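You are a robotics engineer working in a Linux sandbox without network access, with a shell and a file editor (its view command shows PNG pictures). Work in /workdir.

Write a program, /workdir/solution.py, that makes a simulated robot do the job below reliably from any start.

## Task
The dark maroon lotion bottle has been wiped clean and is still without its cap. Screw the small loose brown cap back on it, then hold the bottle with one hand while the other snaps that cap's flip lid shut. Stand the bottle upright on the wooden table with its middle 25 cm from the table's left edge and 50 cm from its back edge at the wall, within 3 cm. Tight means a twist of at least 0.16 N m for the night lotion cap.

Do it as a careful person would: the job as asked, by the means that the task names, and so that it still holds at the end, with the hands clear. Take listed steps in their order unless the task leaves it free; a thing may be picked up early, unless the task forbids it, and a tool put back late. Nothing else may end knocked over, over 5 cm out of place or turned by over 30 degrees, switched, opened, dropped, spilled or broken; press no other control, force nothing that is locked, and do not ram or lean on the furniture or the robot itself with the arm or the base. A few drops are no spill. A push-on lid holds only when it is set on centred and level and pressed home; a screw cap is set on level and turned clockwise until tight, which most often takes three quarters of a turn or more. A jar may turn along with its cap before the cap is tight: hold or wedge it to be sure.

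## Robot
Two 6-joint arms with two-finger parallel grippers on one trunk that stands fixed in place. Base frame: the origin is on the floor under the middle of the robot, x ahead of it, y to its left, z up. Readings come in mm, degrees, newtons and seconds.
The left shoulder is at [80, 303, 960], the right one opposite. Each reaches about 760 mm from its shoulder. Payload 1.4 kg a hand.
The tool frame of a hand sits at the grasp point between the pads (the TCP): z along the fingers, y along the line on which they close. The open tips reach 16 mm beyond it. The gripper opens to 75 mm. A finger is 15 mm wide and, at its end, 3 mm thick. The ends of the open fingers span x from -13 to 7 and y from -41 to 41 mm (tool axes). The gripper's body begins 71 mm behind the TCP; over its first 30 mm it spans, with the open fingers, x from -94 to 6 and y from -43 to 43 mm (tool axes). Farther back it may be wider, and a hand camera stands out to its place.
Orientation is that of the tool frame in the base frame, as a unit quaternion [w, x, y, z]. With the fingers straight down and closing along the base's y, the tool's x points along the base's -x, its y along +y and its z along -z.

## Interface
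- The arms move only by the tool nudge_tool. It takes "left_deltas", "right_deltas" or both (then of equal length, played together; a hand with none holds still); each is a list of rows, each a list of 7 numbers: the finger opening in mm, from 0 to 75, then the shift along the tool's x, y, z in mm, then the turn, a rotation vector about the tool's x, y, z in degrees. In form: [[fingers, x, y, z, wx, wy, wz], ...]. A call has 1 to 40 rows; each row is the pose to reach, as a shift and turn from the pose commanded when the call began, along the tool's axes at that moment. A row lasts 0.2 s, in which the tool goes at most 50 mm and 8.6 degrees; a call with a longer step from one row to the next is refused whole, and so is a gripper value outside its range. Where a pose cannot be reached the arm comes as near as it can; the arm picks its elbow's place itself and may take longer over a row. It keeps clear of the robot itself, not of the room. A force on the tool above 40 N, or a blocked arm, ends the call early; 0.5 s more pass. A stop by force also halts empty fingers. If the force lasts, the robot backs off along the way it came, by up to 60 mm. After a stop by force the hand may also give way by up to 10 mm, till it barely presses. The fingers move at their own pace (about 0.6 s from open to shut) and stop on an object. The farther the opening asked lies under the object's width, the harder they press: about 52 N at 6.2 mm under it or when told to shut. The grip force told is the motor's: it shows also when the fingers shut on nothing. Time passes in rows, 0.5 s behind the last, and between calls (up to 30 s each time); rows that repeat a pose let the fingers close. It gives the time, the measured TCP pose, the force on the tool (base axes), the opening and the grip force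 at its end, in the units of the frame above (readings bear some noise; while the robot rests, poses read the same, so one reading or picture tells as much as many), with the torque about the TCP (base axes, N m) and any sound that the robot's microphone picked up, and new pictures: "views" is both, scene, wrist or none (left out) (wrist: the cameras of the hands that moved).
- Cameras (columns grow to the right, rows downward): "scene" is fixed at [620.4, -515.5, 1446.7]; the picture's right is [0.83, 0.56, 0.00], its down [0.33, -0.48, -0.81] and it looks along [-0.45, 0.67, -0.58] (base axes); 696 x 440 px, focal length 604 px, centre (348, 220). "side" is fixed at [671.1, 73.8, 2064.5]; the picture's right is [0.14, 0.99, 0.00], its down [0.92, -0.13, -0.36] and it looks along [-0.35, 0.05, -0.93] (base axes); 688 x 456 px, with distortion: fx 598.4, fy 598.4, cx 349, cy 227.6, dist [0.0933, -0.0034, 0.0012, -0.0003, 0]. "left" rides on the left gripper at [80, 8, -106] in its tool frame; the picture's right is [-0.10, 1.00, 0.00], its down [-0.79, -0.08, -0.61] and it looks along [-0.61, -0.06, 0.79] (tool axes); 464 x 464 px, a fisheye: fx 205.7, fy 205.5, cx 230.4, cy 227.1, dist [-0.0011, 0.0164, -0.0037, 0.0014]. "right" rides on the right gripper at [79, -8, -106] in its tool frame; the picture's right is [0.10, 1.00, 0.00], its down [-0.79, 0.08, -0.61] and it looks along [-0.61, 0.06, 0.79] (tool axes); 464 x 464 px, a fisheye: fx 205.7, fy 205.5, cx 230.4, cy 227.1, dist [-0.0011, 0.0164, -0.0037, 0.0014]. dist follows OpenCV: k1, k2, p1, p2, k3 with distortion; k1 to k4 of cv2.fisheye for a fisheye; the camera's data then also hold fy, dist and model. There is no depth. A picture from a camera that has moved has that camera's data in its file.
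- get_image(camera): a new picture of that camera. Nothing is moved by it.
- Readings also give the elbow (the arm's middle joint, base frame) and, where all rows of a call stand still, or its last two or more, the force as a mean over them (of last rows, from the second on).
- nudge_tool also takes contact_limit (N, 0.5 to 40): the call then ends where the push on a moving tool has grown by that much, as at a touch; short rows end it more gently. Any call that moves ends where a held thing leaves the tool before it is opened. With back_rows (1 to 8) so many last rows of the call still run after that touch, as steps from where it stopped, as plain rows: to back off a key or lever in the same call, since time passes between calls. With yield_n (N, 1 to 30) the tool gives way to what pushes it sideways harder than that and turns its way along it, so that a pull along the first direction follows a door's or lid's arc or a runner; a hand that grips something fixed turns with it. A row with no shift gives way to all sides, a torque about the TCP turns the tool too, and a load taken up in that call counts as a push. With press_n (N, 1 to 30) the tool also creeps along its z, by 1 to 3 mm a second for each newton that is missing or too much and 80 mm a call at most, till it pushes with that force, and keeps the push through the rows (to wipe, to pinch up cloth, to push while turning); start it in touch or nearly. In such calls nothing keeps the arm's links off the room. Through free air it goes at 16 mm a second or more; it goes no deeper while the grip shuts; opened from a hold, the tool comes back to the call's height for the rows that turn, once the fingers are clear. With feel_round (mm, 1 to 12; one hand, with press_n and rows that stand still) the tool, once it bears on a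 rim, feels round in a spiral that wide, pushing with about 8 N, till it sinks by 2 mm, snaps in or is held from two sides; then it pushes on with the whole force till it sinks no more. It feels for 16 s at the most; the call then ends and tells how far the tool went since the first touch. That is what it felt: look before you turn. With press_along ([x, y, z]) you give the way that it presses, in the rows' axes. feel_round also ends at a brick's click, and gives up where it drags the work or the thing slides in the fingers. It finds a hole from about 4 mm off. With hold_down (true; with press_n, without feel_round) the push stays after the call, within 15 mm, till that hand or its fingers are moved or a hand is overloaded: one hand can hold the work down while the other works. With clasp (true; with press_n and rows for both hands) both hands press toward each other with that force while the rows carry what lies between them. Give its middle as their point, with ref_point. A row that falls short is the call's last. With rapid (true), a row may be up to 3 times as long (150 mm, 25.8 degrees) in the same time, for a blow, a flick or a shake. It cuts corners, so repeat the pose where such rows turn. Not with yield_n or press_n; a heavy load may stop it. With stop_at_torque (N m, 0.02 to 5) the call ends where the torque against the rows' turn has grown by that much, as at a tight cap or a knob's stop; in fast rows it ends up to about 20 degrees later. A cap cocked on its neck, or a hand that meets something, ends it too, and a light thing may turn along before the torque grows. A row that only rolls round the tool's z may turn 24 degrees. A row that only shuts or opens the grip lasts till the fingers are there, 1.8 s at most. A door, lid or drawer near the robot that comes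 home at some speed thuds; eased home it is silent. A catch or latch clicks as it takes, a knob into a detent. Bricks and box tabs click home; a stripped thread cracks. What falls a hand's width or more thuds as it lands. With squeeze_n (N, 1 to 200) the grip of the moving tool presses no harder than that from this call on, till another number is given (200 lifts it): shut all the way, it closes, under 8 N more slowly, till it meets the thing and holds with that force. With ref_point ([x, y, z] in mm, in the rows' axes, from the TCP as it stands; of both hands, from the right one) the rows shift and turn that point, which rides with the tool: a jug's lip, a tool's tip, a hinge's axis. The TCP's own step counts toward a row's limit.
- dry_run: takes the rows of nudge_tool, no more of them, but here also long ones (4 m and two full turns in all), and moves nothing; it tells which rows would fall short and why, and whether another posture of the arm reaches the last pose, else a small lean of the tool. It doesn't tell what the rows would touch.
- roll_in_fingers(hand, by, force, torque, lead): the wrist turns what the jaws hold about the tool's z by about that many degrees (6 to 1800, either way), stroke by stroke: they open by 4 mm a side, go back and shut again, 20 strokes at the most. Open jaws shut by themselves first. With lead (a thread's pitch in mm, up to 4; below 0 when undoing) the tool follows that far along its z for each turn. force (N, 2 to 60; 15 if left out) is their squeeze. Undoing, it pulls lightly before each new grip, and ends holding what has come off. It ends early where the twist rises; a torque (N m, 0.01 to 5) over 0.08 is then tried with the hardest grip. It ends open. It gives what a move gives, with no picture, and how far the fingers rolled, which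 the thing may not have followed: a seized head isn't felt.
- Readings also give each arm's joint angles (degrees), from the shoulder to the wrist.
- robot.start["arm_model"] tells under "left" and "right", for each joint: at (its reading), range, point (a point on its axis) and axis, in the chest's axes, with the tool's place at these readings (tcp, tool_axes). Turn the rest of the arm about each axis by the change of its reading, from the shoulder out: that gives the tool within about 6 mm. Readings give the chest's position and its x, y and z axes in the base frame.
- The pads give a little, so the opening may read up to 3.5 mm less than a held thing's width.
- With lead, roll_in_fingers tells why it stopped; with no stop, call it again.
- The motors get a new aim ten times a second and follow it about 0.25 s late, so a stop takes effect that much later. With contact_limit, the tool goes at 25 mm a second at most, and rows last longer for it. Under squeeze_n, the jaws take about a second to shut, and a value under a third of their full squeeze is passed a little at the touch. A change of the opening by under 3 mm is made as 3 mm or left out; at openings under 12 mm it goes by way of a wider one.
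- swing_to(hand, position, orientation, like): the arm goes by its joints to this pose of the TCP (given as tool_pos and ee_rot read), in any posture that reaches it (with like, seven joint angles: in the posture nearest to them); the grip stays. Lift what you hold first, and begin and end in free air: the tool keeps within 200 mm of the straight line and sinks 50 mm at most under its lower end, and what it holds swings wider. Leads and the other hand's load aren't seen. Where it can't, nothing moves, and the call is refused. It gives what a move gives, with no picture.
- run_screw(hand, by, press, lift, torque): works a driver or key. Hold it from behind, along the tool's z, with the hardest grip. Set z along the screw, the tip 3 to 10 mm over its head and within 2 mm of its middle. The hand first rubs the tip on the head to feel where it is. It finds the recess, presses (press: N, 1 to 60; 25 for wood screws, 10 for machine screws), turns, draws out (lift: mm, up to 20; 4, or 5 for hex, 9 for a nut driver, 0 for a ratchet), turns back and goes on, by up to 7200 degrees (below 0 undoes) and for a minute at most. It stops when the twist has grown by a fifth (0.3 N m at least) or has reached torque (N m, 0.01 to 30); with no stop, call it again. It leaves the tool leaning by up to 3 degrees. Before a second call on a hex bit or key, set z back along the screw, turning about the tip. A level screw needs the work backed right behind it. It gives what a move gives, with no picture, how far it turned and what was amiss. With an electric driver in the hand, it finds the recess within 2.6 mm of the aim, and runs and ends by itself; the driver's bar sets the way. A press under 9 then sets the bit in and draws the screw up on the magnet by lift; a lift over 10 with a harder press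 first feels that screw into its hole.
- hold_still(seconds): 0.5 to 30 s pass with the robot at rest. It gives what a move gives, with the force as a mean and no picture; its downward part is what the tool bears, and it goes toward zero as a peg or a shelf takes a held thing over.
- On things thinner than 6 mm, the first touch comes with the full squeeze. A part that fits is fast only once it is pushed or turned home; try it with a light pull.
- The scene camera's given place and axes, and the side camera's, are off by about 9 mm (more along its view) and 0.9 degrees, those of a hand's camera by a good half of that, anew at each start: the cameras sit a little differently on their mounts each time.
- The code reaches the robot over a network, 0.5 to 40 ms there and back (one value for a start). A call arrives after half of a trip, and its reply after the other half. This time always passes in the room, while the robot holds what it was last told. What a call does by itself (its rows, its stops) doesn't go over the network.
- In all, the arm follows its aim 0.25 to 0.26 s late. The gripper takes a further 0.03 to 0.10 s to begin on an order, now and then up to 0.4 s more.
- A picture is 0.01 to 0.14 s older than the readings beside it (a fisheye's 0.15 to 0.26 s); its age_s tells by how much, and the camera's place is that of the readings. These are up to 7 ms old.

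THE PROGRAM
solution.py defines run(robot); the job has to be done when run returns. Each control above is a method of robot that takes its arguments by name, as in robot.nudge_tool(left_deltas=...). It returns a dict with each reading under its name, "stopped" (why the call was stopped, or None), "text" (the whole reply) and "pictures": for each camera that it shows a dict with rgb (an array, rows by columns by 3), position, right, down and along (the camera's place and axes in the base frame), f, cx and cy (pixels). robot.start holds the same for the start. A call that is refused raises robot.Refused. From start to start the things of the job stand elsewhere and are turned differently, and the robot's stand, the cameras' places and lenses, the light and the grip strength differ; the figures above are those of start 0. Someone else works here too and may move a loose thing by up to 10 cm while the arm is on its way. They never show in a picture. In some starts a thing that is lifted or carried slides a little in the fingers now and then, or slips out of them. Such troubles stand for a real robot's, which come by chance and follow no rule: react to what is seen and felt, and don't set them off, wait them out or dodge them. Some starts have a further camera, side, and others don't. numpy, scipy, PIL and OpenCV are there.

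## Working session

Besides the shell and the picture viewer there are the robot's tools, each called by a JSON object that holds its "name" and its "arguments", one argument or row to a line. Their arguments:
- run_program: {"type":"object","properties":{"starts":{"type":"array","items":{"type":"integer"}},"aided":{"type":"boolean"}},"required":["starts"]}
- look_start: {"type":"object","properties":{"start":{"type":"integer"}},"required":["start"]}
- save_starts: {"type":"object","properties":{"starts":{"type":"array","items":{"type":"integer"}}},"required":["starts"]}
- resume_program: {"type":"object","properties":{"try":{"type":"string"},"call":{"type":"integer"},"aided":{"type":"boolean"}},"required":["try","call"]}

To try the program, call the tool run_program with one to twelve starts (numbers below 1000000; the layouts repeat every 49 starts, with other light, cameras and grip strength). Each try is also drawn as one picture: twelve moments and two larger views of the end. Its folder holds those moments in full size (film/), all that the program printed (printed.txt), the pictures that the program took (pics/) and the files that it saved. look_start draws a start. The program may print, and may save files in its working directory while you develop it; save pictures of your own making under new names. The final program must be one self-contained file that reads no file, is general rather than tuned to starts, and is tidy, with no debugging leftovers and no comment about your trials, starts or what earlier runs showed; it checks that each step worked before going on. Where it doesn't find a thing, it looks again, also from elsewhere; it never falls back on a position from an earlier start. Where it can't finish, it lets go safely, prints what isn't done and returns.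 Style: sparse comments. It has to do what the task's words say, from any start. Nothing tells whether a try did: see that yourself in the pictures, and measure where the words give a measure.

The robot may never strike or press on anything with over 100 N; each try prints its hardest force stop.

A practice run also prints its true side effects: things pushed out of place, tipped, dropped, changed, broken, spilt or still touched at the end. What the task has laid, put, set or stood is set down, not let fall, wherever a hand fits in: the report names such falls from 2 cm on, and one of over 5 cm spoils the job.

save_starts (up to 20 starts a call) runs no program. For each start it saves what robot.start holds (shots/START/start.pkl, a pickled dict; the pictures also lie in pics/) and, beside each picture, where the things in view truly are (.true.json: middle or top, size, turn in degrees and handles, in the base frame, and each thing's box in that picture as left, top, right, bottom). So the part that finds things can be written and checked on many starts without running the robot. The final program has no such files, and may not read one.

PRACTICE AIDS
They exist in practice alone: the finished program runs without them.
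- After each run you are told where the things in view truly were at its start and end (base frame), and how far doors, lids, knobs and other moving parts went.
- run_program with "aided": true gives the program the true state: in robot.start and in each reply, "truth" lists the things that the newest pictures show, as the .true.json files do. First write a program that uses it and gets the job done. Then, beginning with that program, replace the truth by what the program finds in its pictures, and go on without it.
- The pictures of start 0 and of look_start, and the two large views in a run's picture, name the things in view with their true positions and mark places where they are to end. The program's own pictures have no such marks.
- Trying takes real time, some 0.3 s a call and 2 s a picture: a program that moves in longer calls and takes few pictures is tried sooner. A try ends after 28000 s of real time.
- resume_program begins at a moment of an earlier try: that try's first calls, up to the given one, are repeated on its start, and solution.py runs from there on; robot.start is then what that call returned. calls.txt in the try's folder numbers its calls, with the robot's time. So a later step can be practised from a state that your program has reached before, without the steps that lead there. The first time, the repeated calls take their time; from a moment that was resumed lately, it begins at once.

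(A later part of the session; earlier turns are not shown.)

```bash
cd /workdir && cat src/i_things.py src/k_plan.py src/j_room.py
```

```text
# ---------------------------------------------------------------- the bottle and its cap

def ring(length, width, height, squareness=2, count=28):
    angles = np.arange(count) * 2 * np.pi / count
    circle = np.column_stack([np.cos(angles), np.sin(angles)])
    circle /= np.linalg.norm(circle, squareness, axis=1, keepdims=True)
    return np.column_stack([circle * (length, width), np.full(count, height)])


def disc(radius, foot, top):
    return np.vstack([ring(radius, radius, foot), ring(radius, radius, top)])


def cap_parts(lid_angle):
    """The cap stands on its origin, with the lid's hinge toward x."""
    swing = turned(np.eye(4), (14.3, 0, 19), (0, lid_angle, 0))
    lid = [disc(13.8, 19.8, 24.3), box((-15, -10), (-6.7, 6.7), (22.3, 24.3))]
    return [disc(14.4, 0, 17.8), box((13, 18), (-3, 3), (17, 20))] + [carry(swing, part) for part in lid]


NECK_TOP, CAP_SEAT, LID_OPEN = 130, 121.5, 100
BODY = np.vstack([ring(23.7, 14.3, 0, 2.55), ring(27.3, 16.6, 8, 2.55), ring(27.3, 16.6, 106, 2.55),
                  ring(21.3, 15.8, 116, 2.55), ring(13.8, 12.9, 121, 2.3)])
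BOTTLE = Solid(BODY, disc(10, 115, NECK_TOP))
CAPPED_BOTTLE = Solid(BODY, disc(14.4, CAP_SEAT, CAP_SEAT + 24.3))
CAP = Solid(*cap_parts(LID_OPEN), face=ring(14.2, 14.2, 17.8))
CAP_CORE = np.vstack([ring(8, 8, 6, count=6), ring(8, 8, 14, count=6), box((20,), (-6, 0, 6), (28, 37))])
BOTTLE_CORE = np.vstack([box((-10, 10), (-5, 5), (40, 70, 95, 112)), box((-19, 19), (-5, 5), (60, 85, 105))])


def maroon(view):
    return ramp(view.tint, -.17, -.27) * ramp(view.brightness, .9, .6) - .5 * view.wood * ramp(view.tint, -.06, -.03)


def brown(view):
    return ramp(view.tint, -.04, -.085) * ramp(view.tint, -.26, -.17) - view.wood * ramp(view.tint, -.05, -.025)


def maroon_or_brown(view):
    return np.maximum(maroon(view), .5 * brown(view))


class Thing:
    """A loose thing: what it looks like, and where it was last seen."""

    def __init__(self, name, solid, core, colour, symmetry, least):
        self.name, self.solid, self.core, self.colour = name, solid, core, colour
        self.symmetry, self.least = symmetry, least
        self.pose = None

    @property
    def place(self):
        return self.pose[:3, 3]

    @property
    def yaw(self):
        return azimuth_of(self.pose[:3, 0])

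    def evidence(self, view):
        if self.colour not in view.memo:
            view.memo[self.colour] = (self.colour(view) * (1 - view.glare)).astype(np.float32)
        return view.memo[self.colour] * view.free

    def showing(self, views, pose):
        """The nearest of the views that have this pose in sight."""
        core = carry(pose, self.core)
        views = [view for view in views if sample(view.free, view.project(core)).mean() > .4]
        return sorted(views, key=lambda view: np.linalg.norm(view.position - pose[:3, 3]) / view.focal[0])[:5]

    def match(self, views, expected, spread, scales=(1, .6, .35, .2)):
        """The pose near the expected one, and a score from its outline and colour that passes 1 where it is real."""
        views = self.showing(views, expected)
        if not views:
            return expected, 0.
        pose, quality, _ = fit(views, self.solid, expected, np.array(spread, float), scales)
        pixels = [view.project(carry(pose, self.core)) for view in views]
        colour = sum(sample(self.evidence(view), px).sum() for view, px in zip(views, pixels))
        colour /= sum(sample(view.free * (1 - .85 * view.glare), px).sum() for view, px in zip(views, pixels)) + 1
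        return pose, quality / self.least * ramp(colour, 0, .45)

    def search(self, views, region, pitch=4):
        """The best upright pose anywhere on the region (a mask of the table's grid), and its score."""
        grid = table_grid(pitch)
        places, votes = grid[region], np.full(region.shape, -9.)
        heights = np.percentile(self.core[:, 2], [10, 30, 50, 70 if self.symmetry < 360 else 60])
        votes[region] = sum(sample(self.evidence(view), view.project(places + heights[:, None, None] * UP)).mean(0)
                            for view in views)
        votes = ndimage.gaussian_filter(np.maximum(votes, -1), 1.2)
        peaks = (votes == ndimage.maximum_filter(votes, 9)) & (votes > max(.25, .3 * votes.max()))
        best = None, 0.
        for place in grid[peaks][np.argsort(-votes[peaks])[:5]]:
            tries = [self.match(views, upright(place, yaw), [7, 7, 0, 0, 0, 20], (1, .4))
                     for yaw in range(0, self.symmetry, 45)]
            pose = max(tries, key=lambda found: found[1])[0]
            pose, score = self.match(views, pose, [4, 4, 0, 0, 0, 15])
            shown = max(sample(view.free, view.project(carry(pose, self.solid.points))).mean() for view in views)
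            best = max(best, (pose, score * ramp(shown, .4, .8)), key=lambda found: found[1])
            if best[1] > 1.3:
                break
        return best


# ---------------------------------------------------------------- planning

Grasp = namedtuple('Grasp', 'pose cost width opening hover')
Place = namedtuple('Place', 'pose cost')
CAP_WIDTH, NECK_WIDTH, BOTTLE_THIN, BOTTLE_WIDE = 28.5, 20, 34.5, 55
LIFT = 20


def cap_grasp(azimuth, pitch, camera_up=False):
    pose = hand_pose((0, 0, 0), azimuth, pitch, camera_up) @ frame((0, 0, -9))
    pose = raised(pose, 2.5 - carry(pose, gripper_parts(0)[0])[:, 2].min())
    cost = .3 * (90 - pitch + abs(wrap(azimuth, 180))) + 5 * camera_up + 5 * (abs(azimuth) > 90)
    return Grasp(pose, cost, CAP_WIDTH, 55, 70)


def cap_grasps():
    """Those in which the fingers miss the open lid."""
    fingers = [spatial.ConvexHull(part).equations for part in gripper_parts(31)[:4]]
    lid = np.vstack(CAP.parts[2:])
    grasps = [cap_grasp(azimuth, pitch, camera_up) for azimuth in range(-165, 181, 15)
              for pitch, camera_up in ((90, False), (80, False), (70, False), (60, False), (52, False),
                                       (75, True), (62, True))]
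    return [grasp for grasp in grasps
            if all((carry(inverse(grasp.pose), lid) @ faces[:, :3].T + faces[:, 3]).max(1).min() > .5 for faces in fingers)]


CAP_GRASPS, SCREW_GRASP = cap_grasps(), cap_grasp(0, 90)
BOTTLE_GRASPS = [Grasp(hand_pose((0, 0, 96), azimuth, pitch, camera_up), abs(pitch - 70) / 8 + 25 * wide,
                       BOTTLE_WIDE if wide else BOTTLE_THIN, 75, 85)
                 for azimuth, wide in ((0, False), (180, False), (90, True), (-90, True))
                 for pitch in (90, 75, 60, 45, 32, 20) for camera_up in (False, True)[:1 + (pitch > 30)]]
NECK_GRASPS = [Grasp(hand_pose((0, 0, 132), azimuth, pitch) @ frame((0, 0, -7)), 45, NECK_WIDTH, 60, 50)
               for azimuth in range(0, 360, 20) for pitch in (45, 12)]
HOLD_GRASPS = [Grasp(hand_pose(76 * UP - 4 * heading(azimuth), azimuth, 21, True), 0, BOTTLE_THIN, 75, 100)
               for azimuth in (0, 180)]


class Planner:
    """Finds grasps and ways that the arms can reach and that touch nothing."""

    def __init__(self, rig, room, things):
        self.rig, self.room, self.things = rig, room, things
        self.caution = 1

    def leniently(self, plan, *arguments):
        """With the usual margins if that works, else with smaller ones."""
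        try:
            found = plan(*arguments)
            self.caution = 0
            return found or plan(*arguments)
        finally:
            self.caution = 1

    def surroundings(self, arm, *handled):
        other = self.rig.other(arm)
        things = [thing.solid.balls(thing.pose) for thing in self.things if thing not in handled and thing.pose is not None]
        return np.vstack([other.bulk(other.q, other.grip), *things])

    def free(self, body, others):
        centres, radii = body[:, :3], body[:, 3]
        near = others[(np.abs(others[:, :3] - centres.mean(0)) < np.ptp(centres, axis=0) + 100).all(1)]
        gap = (spatial.distance.cdist(centres, near[:, :3]) - radii[:, None] - near[:, 3]).min(initial=99)
        return min(gap, (self.room.gaps(centres) - radii).min()) > 6 + 10 * self.caution

    def posture(self, arm, tool, opening, others):
        """Joint angles for this pose of the hand, if it is within reach and free."""
        rough = arm.joints(tool)
        q = None if rough is None or arm.slack(rough) < -7 else arm.solve(tool, 1 + 3 * self.caution)
        return q if q is not None and self.free(arm.balls(q, opening), others) else None

    def path(self, arm, tools, opening, others):
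        path = []
        for tool in tools:
            q = self.posture(arm, tool, opening, others)
            if q is None or path and np.abs(q - path[-1]).max() > 25:
                return None
            path.append(q)
        return path

    def can_stand(self, arm, grasp, pose, others):
        """Whether the hand can come down on a thing at this pose, or rise from it."""
        return all(self.posture(arm, raised(pose @ grasp.pose, share * grasp.hover), grasp.opening, others) is not None
                   for share in (0, 1, .5))

    def route(self, arm, goal, others):
        """A free way through the air to these joint angles."""
        for height in (TRAVEL_HEIGHT, TRAVEL_HEIGHT + 70):
            path = self.rig.route(arm, goal, height)
            if all(self.free(arm.balls(q, 55), others) for q in path[1:-1]):
                return path
        return None

    def way(self, arm, thing, held, start, end, others):
        """Joint angles that carry the thing low over the table; held is the hand's pose in the thing's frame."""
        shift, yaw = end[:3, 3] - start[:3, 3], azimuth_of(start[:3, 0])
        turn = wrap(azimuth_of(end[:3, 0]) - yaw)
        aside = np.cross(UP, shift) / (np.linalg.norm(shift) + 1)
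        for turn in [turn] + [turn - 360 * np.sign(turn)] * int(abs(turn) > 130):
            for lift, bow in ((LIFT, 0), (LIFT, 60), (LIFT, -60), (70, 0), (LIFT, 130), (LIFT, -130), (155, 0)):
                count = int(max((np.linalg.norm(shift) + 2 * abs(bow)) / 20, abs(turn) / 6)) + 1
                poses = [raised(start, height) for height in np.arange(lift - 20, 0, -20)[::-1]]
                poses += [upright(start[:3, 3] + share * shift + lift * UP + aside * bow * np.sin(share * np.pi),
                                  yaw + share * turn) for share in np.arange(count + 1) / count]
                poses += [raised(end, height) for height in np.arange(lift - 25, 14, -25)]
                if not all(self.free(thing.solid.balls(pose), others) for pose in poses[1:]):
                    continue
                path = self.path(arm, [pose @ held for pose in poses], 35, others)
                if path:
                    return path
        return None

    def choose(self, thing, arms, grasps, places):
        """The cheapest (arm, grasp, place) that works; with no places, the thing is only to be taken."""
        others = {arm: self.surroundings(arm, thing) for arm in arms}
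        takes = [(arm, grasp) for arm in arms for grasp in grasps if self.can_stand(arm, grasp, thing.pose, others[arm])]
        options = [(grasp.cost + place.cost, k, place.pose) for k, (_, grasp) in enumerate(takes)
                   for place in places or [Place(None, 0)]]
        reachable, blocked = {}, np.zeros(len(takes))
        for _, k, end in sorted(options, key=lambda option: option[0]):
            arm, grasp = takes[k]
            if blocked[k] > 3 or end is not None and not self.can_stand(arm, grasp, end, others[arm]):
                continue
            if k not in reachable:
                hover = arm.solve(raised(thing.pose @ grasp.pose, grasp.hover))
                reachable[k] = self.route(arm, hover, others[arm]) is not None
            if reachable[k] and (end is None or self.way(arm, thing, grasp.pose, thing.pose, end, others[arm])):
                return arm, grasp, end
            blocked[k] += 1
        return None


# ---------------------------------------------------------------- the table and what stands on it

FROM_LEFT_EDGE, FROM_BACK_EDGE = 250, 500


def wood_share(views, points, outward=None):
    """How surely each point of the table's plane shows wood; nan where no picture tells."""
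    total, weight = np.zeros((2, *points.shape[:-1]))
    for view in views:
        pixels = view.project(points)
        trust = (sample(view.free, pixels) > .99) / (2 + view.footprint(points)) ** 2
        if outward is not None:
            trust *= (points - view.position) @ outward > -.15 * (view.position[2] - TABLE)
        total += sample(view.wood, pixels) * trust
        weight += trust
    return np.where(weight > 2e-3, total / (weight + 1e-12), np.nan)


def largest_patch(mask):
    labels = ndimage.label(ndimage.binary_opening(mask, iterations=2))[0]
    return labels == 1 + np.bincount(labels.ravel(), minlength=2)[1:].argmax()


def table_edge(views, azimuth, stretch):
    """The straight edge that faces about this way: its outward normal and its distance from the origin."""
    outward, along = heading(azimuth), heading(azimuth + 90)
    runs, reaches = np.arange(*stretch, 8.), np.arange(-700, 1500, 3.)
    share = wood_share(views, runs[:, None, None] * along + reaches[:, None] * outward + TABLE * UP, outward)
    wood = largest_patch(share > .5)
    last = np.minimum(len(reaches) - 1 - wood[:, ::-1].argmax(1), len(reaches) - 5)
    ends = wood.any(1) & (share[np.arange(len(runs)), last + 4] < .35)
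    runs, reaches = runs[ends], reaches[last[ends]]
    if len(runs) < 15:
        raise Failure('an edge of the table is not in sight')
    edge = runs[:, None] * along + reaches[:, None] * outward + TABLE * UP
    reaches = reaches + np.min([view.footprint(edge) for view in views if view.fisheye] or 0, axis=0).clip(0, 9) * .9
    slopes = np.tan(np.arange(-5, 5.1, .25) * RAD)
    offsets = reaches - slopes[:, None] * runs
    support = np.exp(-((offsets[:, :, None] - offsets[:, None]) / 7) ** 2).sum(-1)
    row, column = np.unravel_index(support.argmax(), support.shape)
    on = np.abs(offsets[row] - offsets[row, column]) < 12
    slope, offset = np.polyfit(runs[on], reaches[on], 1)
    return unit(outward - slope * along), offset / np.hypot(1, slope)


def find_goal(views, mosaic):
    """The grain runs along the table, and its back edge is the long one farther from the robot."""
    slopes = mosaic.slopes[mosaic.weight > .3]
    across = np.r_[np.linalg.eigh(slopes.T @ slopes)[1][:, 1], 0]
    grid = table_grid(8)
    near, far = np.percentile(grid[largest_patch(wood_share(views, grid) > .5)] @ across, [1, 99])
    back = azimuth_of(across * np.sign(near + far))
    left, left_offset = table_edge(views, back + 90, (-1300, 400))
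    back, back_offset = table_edge(views, back, (left_offset - 750, left_offset - 20))
    if abs(left @ back) > .07:
        raise Failure('the edges of the table were not made out')
    return np.r_[np.linalg.solve([left[:2], back[:2]], [left_offset - FROM_LEFT_EDGE, back_offset - FROM_BACK_EDGE]),
                 TABLE]


class Room:
    """What is in the way: the robot's stand, and every spot of the table that shows no bare wood."""

    PITCH, TOP = 8, TABLE + 150

    def __init__(self, views, things):
        grid, wood, seen = table_grid(self.PITCH), 0, 1e-3
        for view in views:
            for thing in things:
                view.hide(thing.solid.at(thing.pose))
            pixels = view.project(grid)
            free = sample(view.free, pixels) > .99
            wood, seen = wood + sample(view.wood, pixels) * free, seen + free
        wood = wood / seen > .3
        for thing in things:
            wood |= np.linalg.norm(grid - thing.place, axis=-1) < 40
        table = np.zeros(wood.shape, np.uint8)
        cv2.fillConvexPoly(table, cv2.convexHull(cv2.findNonZero(largest_patch(wood).astype(np.uint8))), 1)
        taken = ndimage.binary_erosion(table, iterations=3, border_value=1) & ~wood & (grid[..., 0] > STAND[1, 0] + 30)
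        taken = ndimage.binary_opening(taken, np.ones((2, 2)))
        self.bare = ndimage.distance_transform_edt(wood) * self.PITCH
        self.distance = ndimage.distance_transform_edt(~taken) * self.PITCH - 12

    def read(self, chart, points):
        cells = (np.atleast_2d(points)[:, :2] - MAP_CORNER) / self.PITCH
        return ndimage.map_coordinates(chart, cells.T[::-1], order=1, mode='nearest')

    def margin(self, place):
        """How far bare wood reaches round this place."""
        return self.read(self.bare, place)[0]

    def gaps(self, points):
        off_stand = np.linalg.norm(np.maximum(np.maximum(STAND[0] - points, points - STAND[1]), 0), axis=1)
        beside = np.maximum(self.read(self.distance, points), 0)
        return np.minimum(np.hypot(beside, np.maximum(points[:, 2] - self.TOP, 0)), off_stand)
```

```bash
cd /workdir && cat src/l_hands.py src/dev.py p4.py dv.sh bld.sh t13.py
```

```text
# ---------------------------------------------------------------- looking for things, taking and placing them

PARK = {'left': hand_pose((280, 400, 975), 0, 90), 'right': hand_pose((280, -400, 975), 0, 90)}
LOOKOUTS = {hand: [hand_pose((300, side * 140, 955), -side * 80, 90), hand_pose((400, side * 90, 945), side * 40, 85),
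                   hand_pose((560, side * 160, 985), 8 - side * 8, 45)] for hand, side in zip(HANDS, (1, -1))}
NEARBY = [5, 5, 0, 0, 0, 6]
Load = namedtuple('Load', 'thing held grasp origin')


class Hands:
    """Finds, takes, carries and sets down the bottle and the cap."""

    def __init__(self, robot):
        self.rig = Rig(robot)
        self.left, self.right = self.rig.left, self.rig.right
        self.eyes = Eyes(self.rig)
        self.bottle = Thing('bottle', BOTTLE, BOTTLE_CORE, maroon, 180, .4)
        self.cap = Thing('cap', CAP, CAP_CORE, brown, 360, .3)
        self.things, self.loads, self.rounds = [self.bottle, self.cap], {}, 0
        self.planner = self.room = self.goal = self.region = None

    def lookouts(self, arm):
        """Pictures from above the table; each round takes them from somewhat different places."""
        turn = (0, 20, -20)[self.rounds % 3]
        for pose in LOOKOUTS[arm.name]:
            try:
                self.go(arm, turned(shifted(pose, (-abs(turn), turn, 0)), pose[:3, 3], turn * UP), 75)
            except Failure:
                continue
            yield self.look(arm)

    def survey(self):
        """Look over the table from all sides, map its grain, and find the things and the goal."""
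        views = []
        for arm in self.left, self.right:
            self.park(arm)
            views.append(self.look(arm))
        views += [self.eyes.take(name) for name in self.eyes.fixed]
        for arm in self.left, self.right:
            views += self.lookouts(arm)
            self.park(arm)
        self.rounds += 1
        self.eyes.make_map(views)
        self.region = ndimage.binary_dilation(self.eyes.coarse.weight > 0, iterations=12)
        for thing in self.things:
            if not self.spot(thing, self.eyes.keys):
                self.find(thing)
        self.goal = find_goal(self.eyes.keys, self.eyes.fine)
        self.room = Room(self.eyes.keys, self.things)
        self.planner = Planner(self.rig, self.room, self.things)

    def look(self, arm):
        self.rig.settle()
        return self.eyes.look(arm.name) if self.eyes.keys else self.eyes.take(arm.name)

    def go(self, arm, pose, opening=None, checked=True):
        """Through the air, above all that stands on the table."""
        q, path = arm.solve(pose, -3), None
        if q is None:
            raise Failure('the %s hand cannot reach its aim' % arm.name)
        if self.planner:
            path = self.planner.leniently(self.planner.route, arm, q, self.planner.surroundings(arm))
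            if path is None and checked:
                raise Failure('the %s hand has no free way' % arm.name)
        self.rig.follow(arm, path or self.rig.route(arm, q, TRAVEL_HEIGHT + 70 * bool(self.planner)), opening=opening)

    def rise(self, arm):
        """Straight up toward the travelling height, as far as the arm reaches."""
        for height in np.arange(TRAVEL_HEIGHT - arm.lowest(arm.q), 5, -15):
            if arm.solve(raised(arm.pose(), height)) is not None:
                return self.rig.line(arm, raised(arm.pose(), height), pace=15)

    def park(self, arm):
        if np.abs(difference(arm.pose(), PARK[arm.name])).max() > 40 or not arm.in_step:
            self.go(arm, PARK[arm.name], 75, checked=False)
        if not arm.in_step:
            self.rig.swing(arm, arm.solve(PARK[arm.name]))

    def spot(self, thing, views):
        """Whether these views show the thing, where it was or anywhere else."""
        if thing.pose is not None:
            pose, score = thing.match(views, thing.pose, NEARBY)
            if score > .9:
                thing.pose = pose
                return True
        others = [part for other in self.things if other is not thing and other.pose is not None
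                  for part in other.solid.at(other.pose)]
        pose, score = thing.search([view.without(others) for view in views], self.region)
        if score >= 1:
            thing.pose = pose
        return score >= 1

    def find(self, thing):
        """Look for the thing with every camera that is free."""
        views, thing.pose = [self.eyes.look(name) for name in self.eyes.fixed], None
        self.rounds += 1
        for arm in self.left, self.right:
            if arm not in self.loads:
                for view in self.lookouts(arm):
                    views.append(view)
                    if self.spot(thing, views):
                        return self.park(arm)
                self.park(arm)
        raise Failure('the %s was not found standing on the table' % thing.name)

    def recheck(self, arm, thing):
        """See that the thing is still where the hand is going."""
        view, before = self.look(arm), thing.pose
        if not self.spot(thing, [view]):
            thing.pose = None
            raise Failure('the %s is no longer in sight' % thing.name)
        turn = wrap(thing.yaw - azimuth_of(before[:3, 0]), thing.symmetry)
        thing.pose = upright(thing.place, azimuth_of(before[:3, 0]) + turn)
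        if np.linalg.norm(thing.place - before[:3, 3]) > 20 or abs(turn) > 15:
            raise Failure('the %s has moved' % thing.name)
        return view

    def glance(self, view, thing):
        """Notice if a thing that the hand is to keep clear of has been moved."""
        before = thing.pose
        if thing.showing([view], before) and self.spot(thing, [view]) and np.linalg.norm(thing.place - before[:3, 3]) > 20:
            raise Failure('the %s has moved' % thing.name)
        thing.pose = before

    def come_down(self, arm, target, height, pace, **options):
        """Sideways first, then straight down to this height over the target."""
        above = raised(target, max(arm.pose()[2, 3] - target[2, 3], height))
        aside = np.abs(difference(above, arm.pose())).max() > 3
        self.rig.line(arm, *[above] * int(aside), raised(target, height), pace=pace, **options)

    def take(self, arm, thing, grasp):
        self.go(arm, raised(thing.pose @ grasp.pose, grasp.hover), grasp.opening)
        view = self.recheck(arm, thing)
        for other in self.things:
            if other is not thing and not self.loads:
                self.glance(view, other)
        self.close_in(arm, thing, grasp)

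    def close_in(self, arm, thing, grasp):
        for height, pace in (grasp.hover * .4, 15), (0, 8):
            self.come_down(arm, thing.pose @ grasp.pose, height, pace)
            self.recheck(arm, thing)
        aim = thing.pose @ grasp.pose
        for _ in range(2):
            miss = difference(thing.pose @ grasp.pose, arm.pose())
            if np.abs(miss / (2.5, 2.5, 2.5, 2, 2, 3)).max() < 1:
                break
            aim = displaced(aim, miss)
            self.rig.line(arm, raised(aim, 14), aim, pace=7)
            self.recheck(arm, thing)
        width = self.rig.jaws(arm, 0)
        if abs(width - grasp.width) > 4.5:
            raise Failure('the fingers did not close well on the %s' % thing.name)
        lying = inverse(arm.pose()) @ thing.pose
        middle = carry(lying, (0, 0, grasp.pose[2, 3]))
        self.loads[arm] = Load(thing, inverse(shifted(lying, (0, -middle[1], 0))), grasp, thing.pose)
        self.inspect(arm, [[1.5, .7, 1, .5, .7, 3]])

    def holds(self, arm):
        return arm in self.loads and arm.grip > self.loads[arm].grasp.width - 7

    def inspect(self, arm, spreads=((2, .5, 2, .7, 3, 2), (7, .5, 7, 1, 9, 3))):
        """See how the load lies in the fingers; returns the hand's pose in the load's frame."""
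        thing, held = self.loads[arm][:2]
        self.rig.settle()
        if not self.holds(arm):
            raise Failure('the %s has slipped out' % thing.name)
        view, solid = self.eyes.take(arm.name), thing.solid.placed(inverse(held))
        view.pose, least = arm.mount, thing.least
        for spread in spreads:
            slide, quality, _ = fit([view], solid, np.eye(4), np.array(spread, float))
            if quality > least:
                self.loads[arm], least = self.loads[arm]._replace(held=held @ inverse(slide)), quality * 1.1
        thing.pose = arm.pose() @ inverse(self.loads[arm].held)
        return self.loads[arm].held

    def bring(self, arm, end):
        """Carry the load low over the table and stand it at this pose, still held."""
        thing, held = self.loads[arm][:2]
        start, others = upright([*thing.place[:2], TABLE], thing.yaw), self.planner.surroundings(arm, thing)
        path = self.planner.leniently(self.planner.way, arm, thing, held, start, end, others)
        if path is None:
            raise Failure('there is no way for the %s' % thing.name)
        self.rig.line(arm, raised(arm.pose(), 12), pace=6, laden=thing is self.bottle)
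        self.rig.follow(arm, path, laden=thing is self.bottle)
        self.look(arm)
        self.inspect(arm)
        self.set_down(arm, end)

    def set_down(self, arm, end):
        thing, held = self.loads[arm][:2]
        self.come_down(arm, end @ held, 5, 10, laden=thing is self.bottle)
        self.rig.line(arm, raised(end @ held, -2), pace=4)
        thing.pose = upright([*(arm.pose() @ inverse(held))[:2, 3], TABLE], azimuth_of(end[:3, 0]))

    def let_go(self, arm):
        """Open the fingers and rise straight up."""
        thing, _, grasp, _ = self.loads.pop(arm)
        self.rig.line(arm, arm.pose())
        self.rig.jaws(arm, grasp.opening)
        self.rig.line(arm, raised(arm.pose(), grasp.hover), pace=15)
        self.recheck(arm, thing)

    def move(self, thing, arms, grasps, places, keep=False):
        """Take the thing to the best of the places; tells whether there was a way."""
        plan = self.planner.choose(thing, arms, grasps, places)
        if plan:
            arm, grasp, end = plan
            self.take(arm, thing, grasp)
            self.bring(arm, end)
            if not keep:
                self.let_go(arm)
                self.park(arm)
        return plan is not None

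    def withdraw(self, arm):
        """Stand down what the hand still holds, open it and take it out of the way."""
        if self.holds(arm):
            thing, held = self.loads[arm][:2]
            below = arm.pose() @ inverse(held)
            with suppress(Failure):
                self.set_down(arm, upright([*below[:2, 3], TABLE], azimuth_of(below[:3, 0])))
        elif arm in self.loads:
            self.loads[arm].thing.pose = None
        opening = self.loads.pop(arm).grasp.opening if arm in self.loads else max(arm.grip + 20, 55)
        with suppress(Failure):
            if arm.grip < 70:
                self.rig.jaws(arm, min(opening, 75))
            self.rise(arm)
        self.park(arm)


import pickle, sys, time as _time, traceback
np.set_printoptions(precision=1, suppress=True, linewidth=200)


class Spy:
    def __init__(s, robot, loud=False):
        s.r = robot; s.start = dict(robot.start); s.Refused = robot.Refused
        s.past = []
        if 'arm_model' not in robot.start or robot.start['t'] > 0:
            name, n = open('/workdir/replay.txt').read().split(); f = open('/workdir/runs/%s/calls.pkl' % name, 'rb')
            s.start = pickle.load(f)[2]; s.past = [pickle.load(f) for _ in range(int(n))]
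        s.f = open('calls.pkl', 'wb'); pickle.dump(('start', {}, s.start), s.f); s.n = 0; s.loud = loud; s.t = 0
        s.truth = {}; s.keep(s.start); s.txt = open('log.txt', 'w')
    def keep(s, r):
        s.t = r.get('t', s.t)
        for t in r.get('truth') or []: s.truth[t['name']] = t
    def say(s, *a):
        print('[%d %.0f]' % (s.n, s.t), *['%.2f' % x if isinstance(x, (float, np.floating)) else x for x in a], file=s.txt, flush=True)
    def __getattr__(s, name):
        def call(**k):
            if s.n < len(s.past):
                assert s.past[s.n][0] == name, (s.n, name)
                r = s.past[s.n][2]
            else: r = getattr(s.r, name)(**k)
            s.n += 1; s.keep(r)
            pickle.dump((name, k, dict(r)), s.f); s.f.flush()
            for l in r['text'].split('\n'):
                if l.strip() and not l.startswith(('left_', 'right_', 'chest', 't:')) and 'allow a turn' not in l and l != 'taken': s.say('   |', l[:300])
            return r
        return call


def instrument(spy):
    say = spy.say
    def yp(P): return 'none' if P is None else '(%.1f %.1f %.1f y%.0f t%.1f)' % (*P[:3, 3], azimuth_of(P[:3, 0]), np.degrees(np.arccos(min(P[2, 2], 1))))
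    def tr(name):
        t = spy.truth.get('night lotion ' + name)
        return 'T-' if not t else 'T(%.0f %.0f %.0f y%.0f t%.0f)' % (*t['centre'][:2], t['foot_top_z'][0], wrap(t['yaw'] + 90 * (name == 'cap')), t['tilt'])
    def hook(cls, name, after=None, before=None):
        if not hasattr(cls, name): return
        f = getattr(cls, name)
        def g(self, *a, **k):
            if before: before(self, *a)
            try: r = f(self, *a, **k)
            except Failure as e:
                if not getattr(e, 'told', 0): say('FAILURE in', name, ':', e); e.told = 1
                raise
            if after: after(self, r, *a)
            return r
        setattr(cls, name, g)
    def gname(g):
        z = g.pose[:3, 2]; up = g.pose[2, 0] > 1e-6
        return 'az%d p%d%s w%d' % (wrap(azimuth_of(g.pose[:3, 1]) + (90 if up else -90)), round(np.degrees(np.arcsin(-z[2]))), 'u' * int(up), g.width)
    hook(Eyes, 'make_map', lambda s, r, v: say('map', ' '.join('%s %.2f' % (x.name[:2], x.match) for x in v), [len(m) for m in s.mounts.values()]))
    def looked(s, v, name):
        if name in HANDS and (v.match < .45 or v.odd > 30): say('   look', name, v.match, 'odd', v.odd)
    hook(Eyes, 'look', looked)
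    last = {}
    hook(Thing, 'match', lambda s, r, *a: last.update(score=r[1]))
    hook(Thing, 'search', lambda s, r, *a: (last.update(score=r[1]), say('   search', s.name, r[1])))
    hook(Hands, 'spot', lambda s, r, th, v: say('   spot', th.name, last.get('score'), yp(th.pose), tr(th.name)))
    def surveyed(s, r):
        tb = spy.truth.get('wooden table')
        say('goal', s.goal, tb and np.array(tb['top']) - 380 * heading(tb['yaw']) + 3 * heading(tb['yaw'] + 90))
    hook(Hands, 'survey', surveyed)
    hook(Hands, 'take', before=lambda s, a, th, g: say('take', a.name, th.name, gname(g)))
    hook(Hands, 'close_in', lambda s, r, a, th, g: say('   grip', a.grip, 'vs plan', difference(s.loads[a][1], g.pose)))
    hook(Hands, 'inspect', lambda s, r, a, *x: say('   inspect', difference(r, last['held']), 'g', a.grip, yp(s.loads[a][0].pose), tr(s.loads[a][0].name)), lambda s, a, *x: last.update(held=s.loads[a][1]))
    hook(Hands, 'bring', before=lambda s, a, e: say('bring', a.name, yp(e)))
    for n in 'withdraw put_cap_back centre_cap let_go find recover ready_cap hold_bottle screw_cap shut_lid carry_to_goal regrip move_bottle_off go'.split():
        hook(Job, n, before=(lambda s, *a, n=n: say(n)) if n != 'go' else None)
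    hook(Job, 'choose_work_place', lambda s, r: say('work', yp(s.work)))
    hook(Job, 'sight_neck', lambda s, r: say('   neck', last['score'], yp(s.bottle.pose), tr('bottle'), 'cap', yp(s.cap_pose()), tr('cap')))
    hook(Job, 'sight_cap', lambda s, r: say('   sight cap', last['score'], yp(s.cap.pose), tr('cap')))
    hook(Job, 'seat_cap', lambda s, r: say('seated', s.cap_height(), 'F', s.left.force, yp(s.cap_pose())))
    tw = []
    hook(Job, 'stroke', lambda s, r, *a: say('stroke', r, 'turn', s.turn, 'h', s.cap_height(), 'g', s.left.grip, *[round(100 * x) for x in s.twists[tw.pop():]]), lambda s, *a: tw.append(len(s.twists)))
    return yp, tr


final_run = run


def run(robot):
    spy = Spy(robot); instrument(spy)
    try:
        final_run(spy)
    except Exception:
        spy.say('CRASH', traceback.format_exc()[-900:]); print('CRASH')
#!/bin/bash
cd /workdir; ./bld.sh src/[a-z]_*.py src/dev.py ${1:-p4.py}
#!/bin/bash
cd /workdir; cat "$@" > solution.py; python3 -c "import ast;ast.parse(open('solution.py').read())"
from lib import *
run,a,b,k=sys.argv[1],int(sys.argv[2]),int(sys.argv[3]),int(sys.argv[4])
t=Tape(run);g=Rig(t);np.set_printoptions(precision=2)
for i,(n,kw,r) in enumerate(t.C):
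    if 'left_tool_pos' in r: g.take(r)
    if a<=i<=b and (i-a)%k==0 and n=='nudge_tool':
        L,R=g.left,g.right
        print(i,'az%4.0f'%wrap(azimuth_of(L.read[:3,1])-90),L.read[:3,3].round(1),'F',L.force.round(0),'T',L.torque,'g%.1f'%L.grip,'| R',R.read[:3,3].round(1),'az%.1f'%azimuth_of(R.read[:3,2]),R.force.round(0),'%.2f'%R.torque[2])
```

```bash
cd /workdir && cat src/d_view.py src/g_fit.py src/h_eyes.py; cat lib.py rp.py; ls tries 2>/dev/null | tail -20; ls
```

```text
# ---------------------------------------------------------------- pictures

TABLE = 750.


def camera_pose(picture):
    return frame_from_axes(picture['position'], [picture['right'], picture['down'], picture['along']])


def ramp(values, zero, one):
    return np.clip((values - zero) / (one - zero), 0, 1)


def blur(image, sigma):
    return cv2.GaussianBlur(image, (0, 0), sigma)


def sample(image, pixels, outside=0.):
    pixels = np.clip(pixels, -9, 9999).astype(np.float32)
    flat = pixels.reshape(-1, 2)
    padded = np.vstack([flat, np.zeros((-len(flat) % 512 + 512, 2), np.float32)]).reshape(-1, 512, 2)
    values = cv2.remap(image, padded, None, cv2.INTER_LINEAR, borderValue=outside)
    return values.ravel()[:len(flat)].reshape(pixels.shape[:-1])


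class View:
    """A picture with its lens, its pose and what its colours tell."""

    def __init__(self, name, picture):
        self.name, self.rgb = name, np.asarray(picture['rgb'])
        self.pose = self.given = camera_pose(picture)
        self.focal = np.array([picture['f'], picture.get('fy') or picture['f']], float)
        self.centre = np.array([picture['cx'], picture['cy']], float)
        self.fisheye = picture.get('model') == 'fisheye'
        self.dist = np.r_[picture.get('dist', []), np.zeros(5)]
        self.q, self.memo = None, {}
        self.free = np.ones(self.rgb.shape[:2], np.float32)
        if self.fisheye:
            rows, columns = np.indices(self.free.shape)
            self.free[np.hypot(columns - self.centre[0], rows - self.centre[1]) > min(self.free.shape) / 2 - 6] = 0

    @property
    def position(self):
        return self.pose[:3, 3]

    def project(self, points):
        local = (np.asarray(points, float) - self.position) @ self.pose[:3, :3]
        xy, z, k = local[..., :2], local[..., 2:], self.dist
        if self.fisheye:
            r = np.linalg.norm(xy, axis=-1, keepdims=True) + 1e-9
            t = np.arctan2(r, z)
            t2 = np.minimum(t * t, 2)
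            xy = xy / r * t * (1 + t2 * (k[0] + t2 * (k[1] + t2 * (k[2] + t2 * k[3]))))
        else:
            xy = xy / np.maximum(z, 1e-3)
            r2 = np.minimum((xy ** 2).sum(-1, keepdims=True), 1.5)
            skew = 2 * (xy @ k[[3, 2]])[..., None]
            xy = xy * (1 + r2 * (k[0] + r2 * (k[1] + r2 * k[4])) + np.clip(skew, -.1, .1)) + r2 * k[[3, 2]]
        return xy * self.focal + self.centre

    def hide(self, parts):
        """Leave out the pixels that these convex pieces cover."""
        mask = np.zeros(self.free.shape, np.uint8)
        for part in parts:
            if ((part - self.position) @ self.pose[:3, 2]).min() > (-30 if self.fisheye else 50):
                pixels = np.clip(self.project(part), -2000, 3000)
                cv2.fillConvexPoly(mask, cv2.convexHull(np.round(pixels).astype(np.int32)), 1)
        self.free[cv2.dilate(mask, np.ones((3, 3), np.uint8)) > 0] = 0

    def without(self, parts):
        view = copy(self)
        view.free = self.free.copy()
        view.hide(parts)
        return view

    def read_colours(self, usual):
        """Rate each pixel against the wood's colour; returns that colour's hue and saturation."""
        red, green, blue = cv2.split(blur(self.rgb.astype(np.float32), .9))
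        chroma = np.maximum(red - blue, 1)
        hue, saturation = (green - blue) / chroma, chroma / (red + 1)
        likely = (hue > .4) & (hue < .66) & (saturation > .55) & (red > 45) & (self.free > 0)
        if likely.sum() > 8000:
            usual = np.median(hue[likely]), np.median(saturation[likely])
        self.tint = (green - blue - usual[0] * (red - blue)) / np.maximum(chroma, 14)
        self.saturation = saturation / usual[1]
        wood = ((np.abs(self.tint) < .075) & (self.saturation > .62) & (red > 30) & (self.free > 0)).astype(np.uint8)
        wood = cv2.morphologyEx(wood, cv2.MORPH_OPEN, np.ones((3, 3), np.uint8))
        self.wood = cv2.morphologyEx(wood, cv2.MORPH_CLOSE, np.ones((3, 3), np.uint8)).astype(np.float32)
        self.inner_wood = cv2.erode(self.wood, np.ones((5, 5), np.uint8), borderValue=0)
        self.light = self.rgb[..., :2].astype(np.float32).sum(-1)
        self.brightness = (red + green) / np.median(self.light[self.wood > 0] if self.wood.any() else self.light + 1)
        gloss = (blue - (1 - usual[1]) * red) / (red + 25)
        self.contrasts = green, np.maximum(green - blue, 0), np.float32(1000 * np.exp(-3.3 * np.clip(gloss, -.05, 1)))
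        self.glare = (ramp(self.saturation, .55, .35) * ramp(self.brightness, .35, .6)).astype(np.float32)
        return usual

    def footprint(self, points):
        """The length on the table that a pixel covers, along the line of sight."""
        ray = points - self.position
        return (ray ** 2).sum(-1) / np.abs(ray[..., 2]) / self.focal[0]


# ---------------------------------------------------------------- outlines

def spaced(line, pixels, spacing=2):
    """Points along a line at even steps in a picture, with the line's direction at each."""
    run = np.r_[0, np.cumsum(np.linalg.norm(np.diff(pixels, axis=0), axis=1) + 1e-6)]
    place = np.interp(np.arange(spacing / 2, run[-1], spacing), run, np.arange(len(run)))
    ways = np.diff(line, axis=0)[place.astype(int)]
    return line[place.astype(int)] + ways * (place % 1)[:, None], unit(ways)


class Solid:
    """A thing made of convex pieces; the rim of a glossy face on the first piece shows like its outline."""

    def __init__(self, *parts, face=None):
        self.parts, self.face = parts, face
        self.corners = np.vstack(parts)
        self.points = filled([part[::max(len(part) // 14, 1)] for part in parts], 12)

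    def at(self, pose):
        return [carry(pose, part) for part in self.parts]

    def placed(self, pose):
        return Solid(*self.at(pose), face=None if self.face is None else carry(pose, self.face))

    def balls(self, pose):
        return balls(carry(pose, self.points), 2)

    def outline(self, view, pose):
        ahead = unit(carry(pose, self.corners.mean(0)) - view.position)
        right = unit(np.cross(view.pose[:3, 1], ahead))
        basis = np.column_stack([right, np.cross(ahead, right)]) * view.focal[0]

        def flat(points):
            ray = points - view.position
            return ray @ basis / np.maximum(ray @ ahead, 10)[:, None]

        rings, parts = [], self.at(pose)
        if self.face is not None:
            face = carry(pose, self.face)
            parts += [face] * int(unit(face.mean(0) - parts[0].mean(0)) @ ahead < -.3)
        for part in parts:
            order = cv2.convexHull(flat(part).astype(np.float32), returnPoints=False).ravel()
            rings.append(part[np.r_[order, order[0]]])
        corners, found = [flat(ring) for ring in rings], []
        for k, (ring, own) in enumerate(zip(rings, corners)):
            points, ways = spaced(ring, own)
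            bare, pixels = np.ones(len(points), bool), flat(points)
            for other in corners[k == len(self.parts):len(self.parts)]:
                if other is not own:
                    inward = unit(np.diff(other, axis=0) + 1e-9)[:, ::-1] * [-1, 1]
                    bare &= (pixels @ inward.T - (other[:-1] * inward).sum(1)).min(1) < -1
            found.append(np.hstack([points, ways])[bare])
        return np.hsplit(np.vstack(found), 2)


class Fingertips:
    """The edges of both fingers that their own camera sees."""

    EDGE = np.array([(-26, .8, -6), (-16.5, 0, 3.6), (-4.4, -.2, 15.6), (-1.7, -.2, 16.9), (7.9, -.3, 16.3),
                     (6.9, 2.5, 16.3), (6.2, 5.1, 4), (4.7, 8.1, -6), (5, 12.2, -17)])

    def __init__(self, opening):
        self.lines = [((self.EDGE + (0, opening / 2, 0)) * (1, side, 1))[::side] for side in (-1, 1)]

    def outline(self, view, pose):
        lines = [carry(pose, line) for line in self.lines]
        return np.hsplit(np.vstack([np.hstack(spaced(line, view.project(line), 1.5)) for line in lines]), 2)


def edge_profiles(view, shape, pose, reach):
    """Across each visible point of the outline: how much the picture brightens outward, and how the point moves."""
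    points, ways = shape.outline(view, pose)
    pixels = view.project(points)
    seen = sample(view.free, pixels) > .5
    points, ways, pixels = points[seen], ways[seen], pixels[seen]
    outward = unit(view.project(points + .1 * ways) - pixels + 1e-12)[:, ::-1] * [1, -1]
    slopes = ((view.project(points[:, None] + .1 * np.eye(3)) - pixels[:, None]) * outward[:, None]).sum(-1) * 10
    across = pixels[:, None] + outward[:, None] * np.arange(-reach - 1, reach + 2)[:, None]
    rise = 0
    for image in view.contrasts:
        values = sample(image, across)
        rise = np.maximum(rise, (values[:, 2:] - values[:, :-2]) / (ndimage.uniform_filter1d(values, 7)[:, 1:-1] + 14))
    rise = rise * (sample(view.free, across[:, 1:-1]) > .9)
    return rise, np.hstack([slopes, np.cross(points - pose[:3, 3], slopes) * RAD])


def fit(views, shape, expected, spread, scales=(1, .6, .35, .2)):
    """The pose near the expected one whose outline lies best on edges, how well it does, and on how many points."""
    spread = np.maximum(spread, 1e-3)
    pose, chance = expected, np.random.default_rng(0)

    def profiles(reach):
        return [np.vstack(both) for both in zip(*[edge_profiles(view, shape, pose, reach) for view in views])]

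    rise, motion = profiles(3)
    if len(rise) < 12:
        return expected, 0., 0
    for scale in scales:
        sway = np.linalg.norm(motion * spread * scale, axis=1)
        reach = int(np.clip(2.5 * np.percentile(sway, 80), 4, 45))
        rise, motion = profiles(reach)
        if len(rise) < 12:
            return expected, 0., 0
        votes = ndimage.gaussian_filter1d(ndimage.maximum_filter1d(rise / (rise + .25), 1 + 2 * (reach // 14)),
                                          .5 + reach / 16)
        steps, best = np.zeros((1, 6)), np.zeros(6)
        for narrow in (1, .4, .2):
            steps = np.vstack([best, best + chance.normal(size=(160, 6)) * spread * scale * narrow])
            places = np.clip(np.round(steps @ motion.T).astype(int) + reach, 0, 2 * reach)
            cost = (((difference(pose, expected) + steps) / spread) ** 2).sum(1) / 2
            best = steps[(votes[np.arange(len(votes)), places].sum(1) - cost).argmax()]
        pose = displaced(pose, best)
    offsets = np.arange(-3, 4)
    for width in (2, 1.5, 1.2, 1.2, 1.2):
        rise, motion = profiles(3)
        near = rise ** 2 * np.exp(-(offsets / width) ** 2 / 2)
        gaps, strength = near @ offsets / (near.sum(1) + 1e-9), np.sqrt(near.max(1))
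        weighted = motion.T * (strength / (strength + .15)) ** 2 / (1 + gaps ** 2) * 2
        pose = displaced(pose, np.linalg.solve(weighted @ motion + np.diag(spread ** -2),
                                               1.3 * weighted @ gaps - difference(pose, expected) / spread ** 2))
    rise = profiles(3)[0][:, 3]
    return pose, (rise / (rise + .25)).sum() / max(len(rise), 12), len(rise)


# ---------------------------------------------------------------- cameras

GOOD_MATCH = .3
MAP_DOUBT = np.diag([.4, .4, .4, .08, .08, .08]) ** 2


class Eyes:
    """Takes pictures and finds where the cameras truly were."""

    def __init__(self, rig):
        self.rig = rig
        self.fixed = {name: None for name in rig.robot.start['pictures'] if name not in HANDS}
        self.colours, self.keys, self.mounts = {}, [], {hand: [] for hand in HANDS}
        self.coarse, self.fine = Mosaic(4), Mosaic(2)

    def take(self, name):
        view = View(name, self.rig.robot.get_image(camera=name)['pictures'][name])
        own = self.rig.arms.get(name)
        if own:
            if not self.keys:
                self.find_mount(own, view)
            view.q, view.pose = own.q, own.camera(own.q)
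            view.hide([carry(own.pose(), part) for part in gripper_parts(own.grip)[:-1]])
        elif self.fixed[name] is not None:
            view.pose = self.fixed[name]
        view.unmasked = view.free.copy()
        view.hide(STAND_FRONT)
        for arm in self.rig.arms.values():
            if arm is not own and self.keys:
                view.hide(arm.parts(arm.q, arm.grip))
        self.colours[name] = view.read_colours(self.colours.get(name, (.53, .75)))
        return view

    def find_mount(self, arm, view):
        """Where the camera truly sits on its hand, from where it sees the fingertips."""
        view.pose, view.contrasts = inverse(arm.read) @ view.given, [blur(view.rgb[..., 1].astype(np.float32), .9)]
        tool, quality, _ = fit([view], Fingertips(arm.grip), np.eye(4), np.array([5, 5, 6, .4, .4, .4]))
        if quality > .48:
            self.mounts[arm.name].append(difference(tool, np.eye(4)))
            arm.mount = inverse(displaced(np.eye(4), np.median(self.mounts[arm.name], 0))) @ view.pose

    def look(self, name):
        """A picture whose pose is matched to the map; a hand's picture also teaches its arm."""
        view, arm = self.take(name), self.rig.arms.get(name)
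        if arm:
            expected, doubt = view.pose, arm.doubt(arm.q) + MAP_DOUBT
            if np.sqrt(np.diag(doubt))[3:].max() > .6:
                self.locate(view, doubt)
            else:
                self.coarse.align(view, expected, doubt, 3, 350)
            view.match, information = self.fine.align(view, expected, 4 * doubt, 6, 350)
            error, noise = difference(view.pose, expected), np.linalg.inv(information + 1e-4 * np.eye(6)) + MAP_DOUBT
            view.odd = error @ np.linalg.solve(doubt + noise, error)
            if view.match > GOOD_MATCH and view.odd < 150 * view.match:
                arm.learn(arm.q, view.pose, noise)
            view.pose = arm.camera(arm.q)
        return view

    def joint_doubt(self, views):
        doubt = np.diag(np.tile(FIXED_CAMERA_ERROR ** 2, len(views)))
        for hand, arm in self.rig.arms.items():
            own = [k for k, view in enumerate(views) if view.name == hand]
            if own:
                known = [(views[k].q, arm.sources(views[k].q)[1]) for k in own]
                rows = (6 * np.array(own)[:, None] + np.arange(6)).ravel()
                doubt[np.ix_(rows, rows)] = arm.covariance(known, known)
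        return doubt

    def locate(self, view, doubt):
        """Match a view to the map, with a search as wide as its pose is in doubt."""
        expected, spread = view.pose, np.sqrt(np.diag(doubt))
        for widen in (0, 1):
            view.pose = expected
            axes = [np.arange(-int(2.2 * s / step + .5 + widen), int(2.2 * s / step + .5 + widen) + 1) * step
                    for s, step in zip(spread[3:], (4, 4, 2.5))]
            self.coarse.search(view, box(*axes), 40 + 25 * spread[3:].max() + 30 * widen)
            self.coarse.align(view, expected, 4 * doubt, 4, 200)
            agreement, _ = self.coarse.align(view, expected, 4 * doubt, 6)
            if agreement > GOOD_MATCH + .1:
                return agreement
        view.pose = expected
        return 0

    def teach(self):
        for arm in self.rig.arms.values():
            arm.samples = []
        for view in self.keys:
            if view.q is None:
                self.fixed[view.name] = view.pose
            else:
                self.rig.arms[view.name].learn(view.q, view.pose, MAP_DOUBT)

    def make_map(self, views):
        """Join the views one by one, the one that overlaps most first, then settle them all together."""
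        def overlap(view):
            window, _, weight = self.coarse.flatten(view)
            return (weight * (np.minimum(self.coarse.weight[window], 1) if self.keys else 1)).sum()

        views, self.keys = list(views), []
        while views:
            view = max([v for v in views if v.q is None and not self.keys] or views, key=overlap)
            views.remove(view)
            doubt = np.diag(FIXED_CAMERA_ERROR ** 2)
            if view.q is not None:
                arm = self.rig.arms[view.name]
                view.given, view.pose, doubt = arm.sources(view.q)[0], arm.camera(view.q), arm.doubt(view.q)
            loose = np.diag([6, 6, 4, .5, .5, .5]) ** 2
            view.match = self.locate(view, doubt + loose) if self.keys else 1
            if view.match:
                self.keys.append(view)
                self.coarse.adjust(self.keys, self.joint_doubt(self.keys), 3)
                self.teach()
        self.fine.adjust(self.keys, self.joint_doubt(self.keys), 6)
        self.coarse.build(self.keys)
        self.teach()
import glob,pickle,time,sys,os
from mont import montage
exec(''.join(open(f).read() for f in sorted(glob.glob('/workdir/src/[a-y]_*.py'))))
np.set_printoptions(precision=1,suppress=True,linewidth=200)
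def calls(name):
    f=open('/workdir/runs/%s/calls.pkl'%name,'rb');out=[]
    while True:
        try: out.append(pickle.load(f))
        except EOFError: return out
class Stub:
    def __init__(s,start): s.start=start
def big(im,k=2): return cv2.resize(np.ascontiguousarray(im[...,::-1]),None,fx=k,fy=k,interpolation=cv2.INTER_CUBIC)
def bright(rgb,g=.6): return (255*(rgb/255.)**g).astype(np.uint8)
def dots(im,px,col,k=2,r=1):
    for p in px: cv2.circle(im,tuple(np.round((np.asarray(p)+.5)*k-.5).astype(int)),r,col,-1)
class Tape:
    def __init__(s,name):
        s.C=calls(name); s.start=s.C[0][2]; s.n=0; s.T={}
        for c in s.C:
            for t in c[2].get('truth') or []: s.T.setdefault(t['name'],t)
    def get_image(s,camera): return s.C[s.n][2]
    def pics(s,g):
        for s.n,(name,k,r) in enumerate(s.C):
            if 'left_tool_pos' in r: g.take(r)
            if name=='get_image': yield k['camera']
def survey(name):
    t=Tape(name);g=Rig(t);e=Eyes(g);V=[e.take(c) for c in t.pics(g)];e.make_map(V);return t,g,e,V
def overlay(v,shapes,k=4,pad=14,size=None,g=.65):
    P=[v.project(s.outline(v,p)[0]) for s,p in shapes]; A=np.vstack(P); c=(A.min(0)+A.max(0))/2; r=np.ptp(A,axis=0).max()/2+pad
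    size=size or 300; k=size/(2*r)
    M=np.array([[k,0,-k*(c[0]-r)],[0,k,-k*(c[1]-r)]])
    im=cv2.warpAffine(np.ascontiguousarray(bright(v.rgb,g)[...,::-1]),M,(size,size),flags=cv2.INTER_CUBIC)
    for px,col in zip(P,[(0,255,0),(255,128,0),(255,0,255)]):
        for p,f in zip(px,sample(v.free,px)): cv2.circle(im,tuple(np.round((M@[*p,1])*8).astype(int)),8,col if f>.5 else (128,128,128),-1,cv2.LINE_AA,3)
    return im
def c17():
    o={}
    for k,d in pickle.load(open('/workdir/v/c17.pkl','rb')).items(): v=View.__new__(View);v.__dict__=d;o[k]=v
    return o
def true_bottle(T): b=T['night lotion bottle'];return upright(np.array(b['centre'])-65*UP,b['yaw'])
def true_cap(T): b=T['night lotion cap'];return upright(np.array(b['centre'])-9*UP,b['yaw']+90)
def cached(name):
    f='/workdir/v/sv_%s.pkl'%name
    if not os.path.exists(f):
        t,g,e,V=survey(name);g.robot=None;pickle.dump((t.T,g,e,V),open(f,'wb'))
    return pickle.load(open(f,'rb'))
def fat(d):
    v=View.__new__(View);v.__dict__.update(d);v.free=d['free'].astype(np.float32);v.memo={};v.q=None;v.read_colours(d['usual']);return v
def things(): return dict(bottle=Thing('bottle', BOTTLE, BOTTLE_CORE, maroon, 180, .4),cap=Thing('cap', CAP, CAP_CORE, brown, 360, .3))
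def pmap(f,items):
    import multiprocessing as mp
    with mp.Pool(2) as p: return p.map(f,items,1)
"""offline replay of a logged run with the code it ran with; collects the views of Thing.match calls"""
import sys,pickle,os,glob,types,io
def replay(run,hook=None,code=None):
    src=open(code or '/workdir/runs/%s/solution.py'%run).read()
    m=types.ModuleType('sol');exec(src,m.__dict__)
    C=[];f=open('/workdir/runs/%s/calls.pkl'%run,'rb')
    while True:
        try:C.append(pickle.load(f))
        except EOFError:break
    class End(BaseException):pass
    class R:
        start=C[0][2];Refused=ValueError;n=0;truth={}
        def __getattr__(s,name):
            def call(**k):
                s.n+=1
                if s.n>=len(C) or C[s.n][0]!=name: raise End()
                for t in C[s.n][2].get('truth') or []: s.truth[t['name']]=t
                return C[s.n][2]
            return call
    r=R()
    if hook:hook(m,r)
    try:m.final_run(r)
    except End:pass
    return m,r,len(C)
def collect(run):
    out=[];keys=[]
    def hook(m,r):
        def lean(v): return dict(name=v.name,rgb=v.rgb,pose=v.pose,free=v.free.astype('uint8'),focal=v.focal,centre=v.centre,fisheye=v.fisheye,dist=v.dist,usual=J[0].eyes.colours[v.name])
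        J=[]
        f=m.Hands.spot
        def spot(s,thing,views):
            J[:]=[s]
            if len(views)==1 and thing.pose is not None: out.append((r.n,thing.name,thing.solid is m.CAPPED_BOTTLE,thing.pose,lean(views[0]),dict(r.truth)))
            return f(s,thing,views)
        m.Hands.spot=spot
        g=m.Hands.survey
        def survey(s):
            J[:]=[s];h=m.Room
            def room(views,things): keys.extend([[lean(v) for v in views],[t.pose for t in things],dict(r.truth),s.goal]);return h(views,things)
            m.Room=room;g(s);m.Room=h
        m.Hands.survey=survey
    so=sys.stdout;sys.stdout=io.StringIO()
    m,r,n=replay(run,hook);sys.stdout=so
    pickle.dump((keys,out),open('/workdir/v/ds_%s.pkl'%run,'wb'));return run,r.n,n,len(out)
if __name__=='__main__':
    import multiprocessing as mp
    runs=[os.path.basename(p) for a in sys.argv[1:] for p in sorted(glob.glob('/workdir/runs/%s*'%a))]
    with mp.Pool(2) as p:
        for x in p.imap(collect,runs):print(x,flush=True)
__pycache__
an2.pkl
an2.py
an3.py
bak
base0.py
bld.sh
cam.py
dv.sh
e1.py
e2.py
e3.py
herr.py
kin.py
lib.py
map.npz
mk.sh
mkmap.py
mont.py
p1.py
p1a.py
p1b.py
p1c.py
p2.py
p3.py
p4.py
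p5.py
ph.py
pics
reg.py
replay.txt
rp.py
runs
shots
solution.py
src
start0
summ.py
t1.py
t10.py
t11.py
t12.py
t13.py
t14.py
t15.py
t16.py
t17.py
t18.py
t2.py
t3.py
t4.py
t5.py
t6.py
t7.py
t8.py
t9.py
t_arm.py
tips.py
v
```

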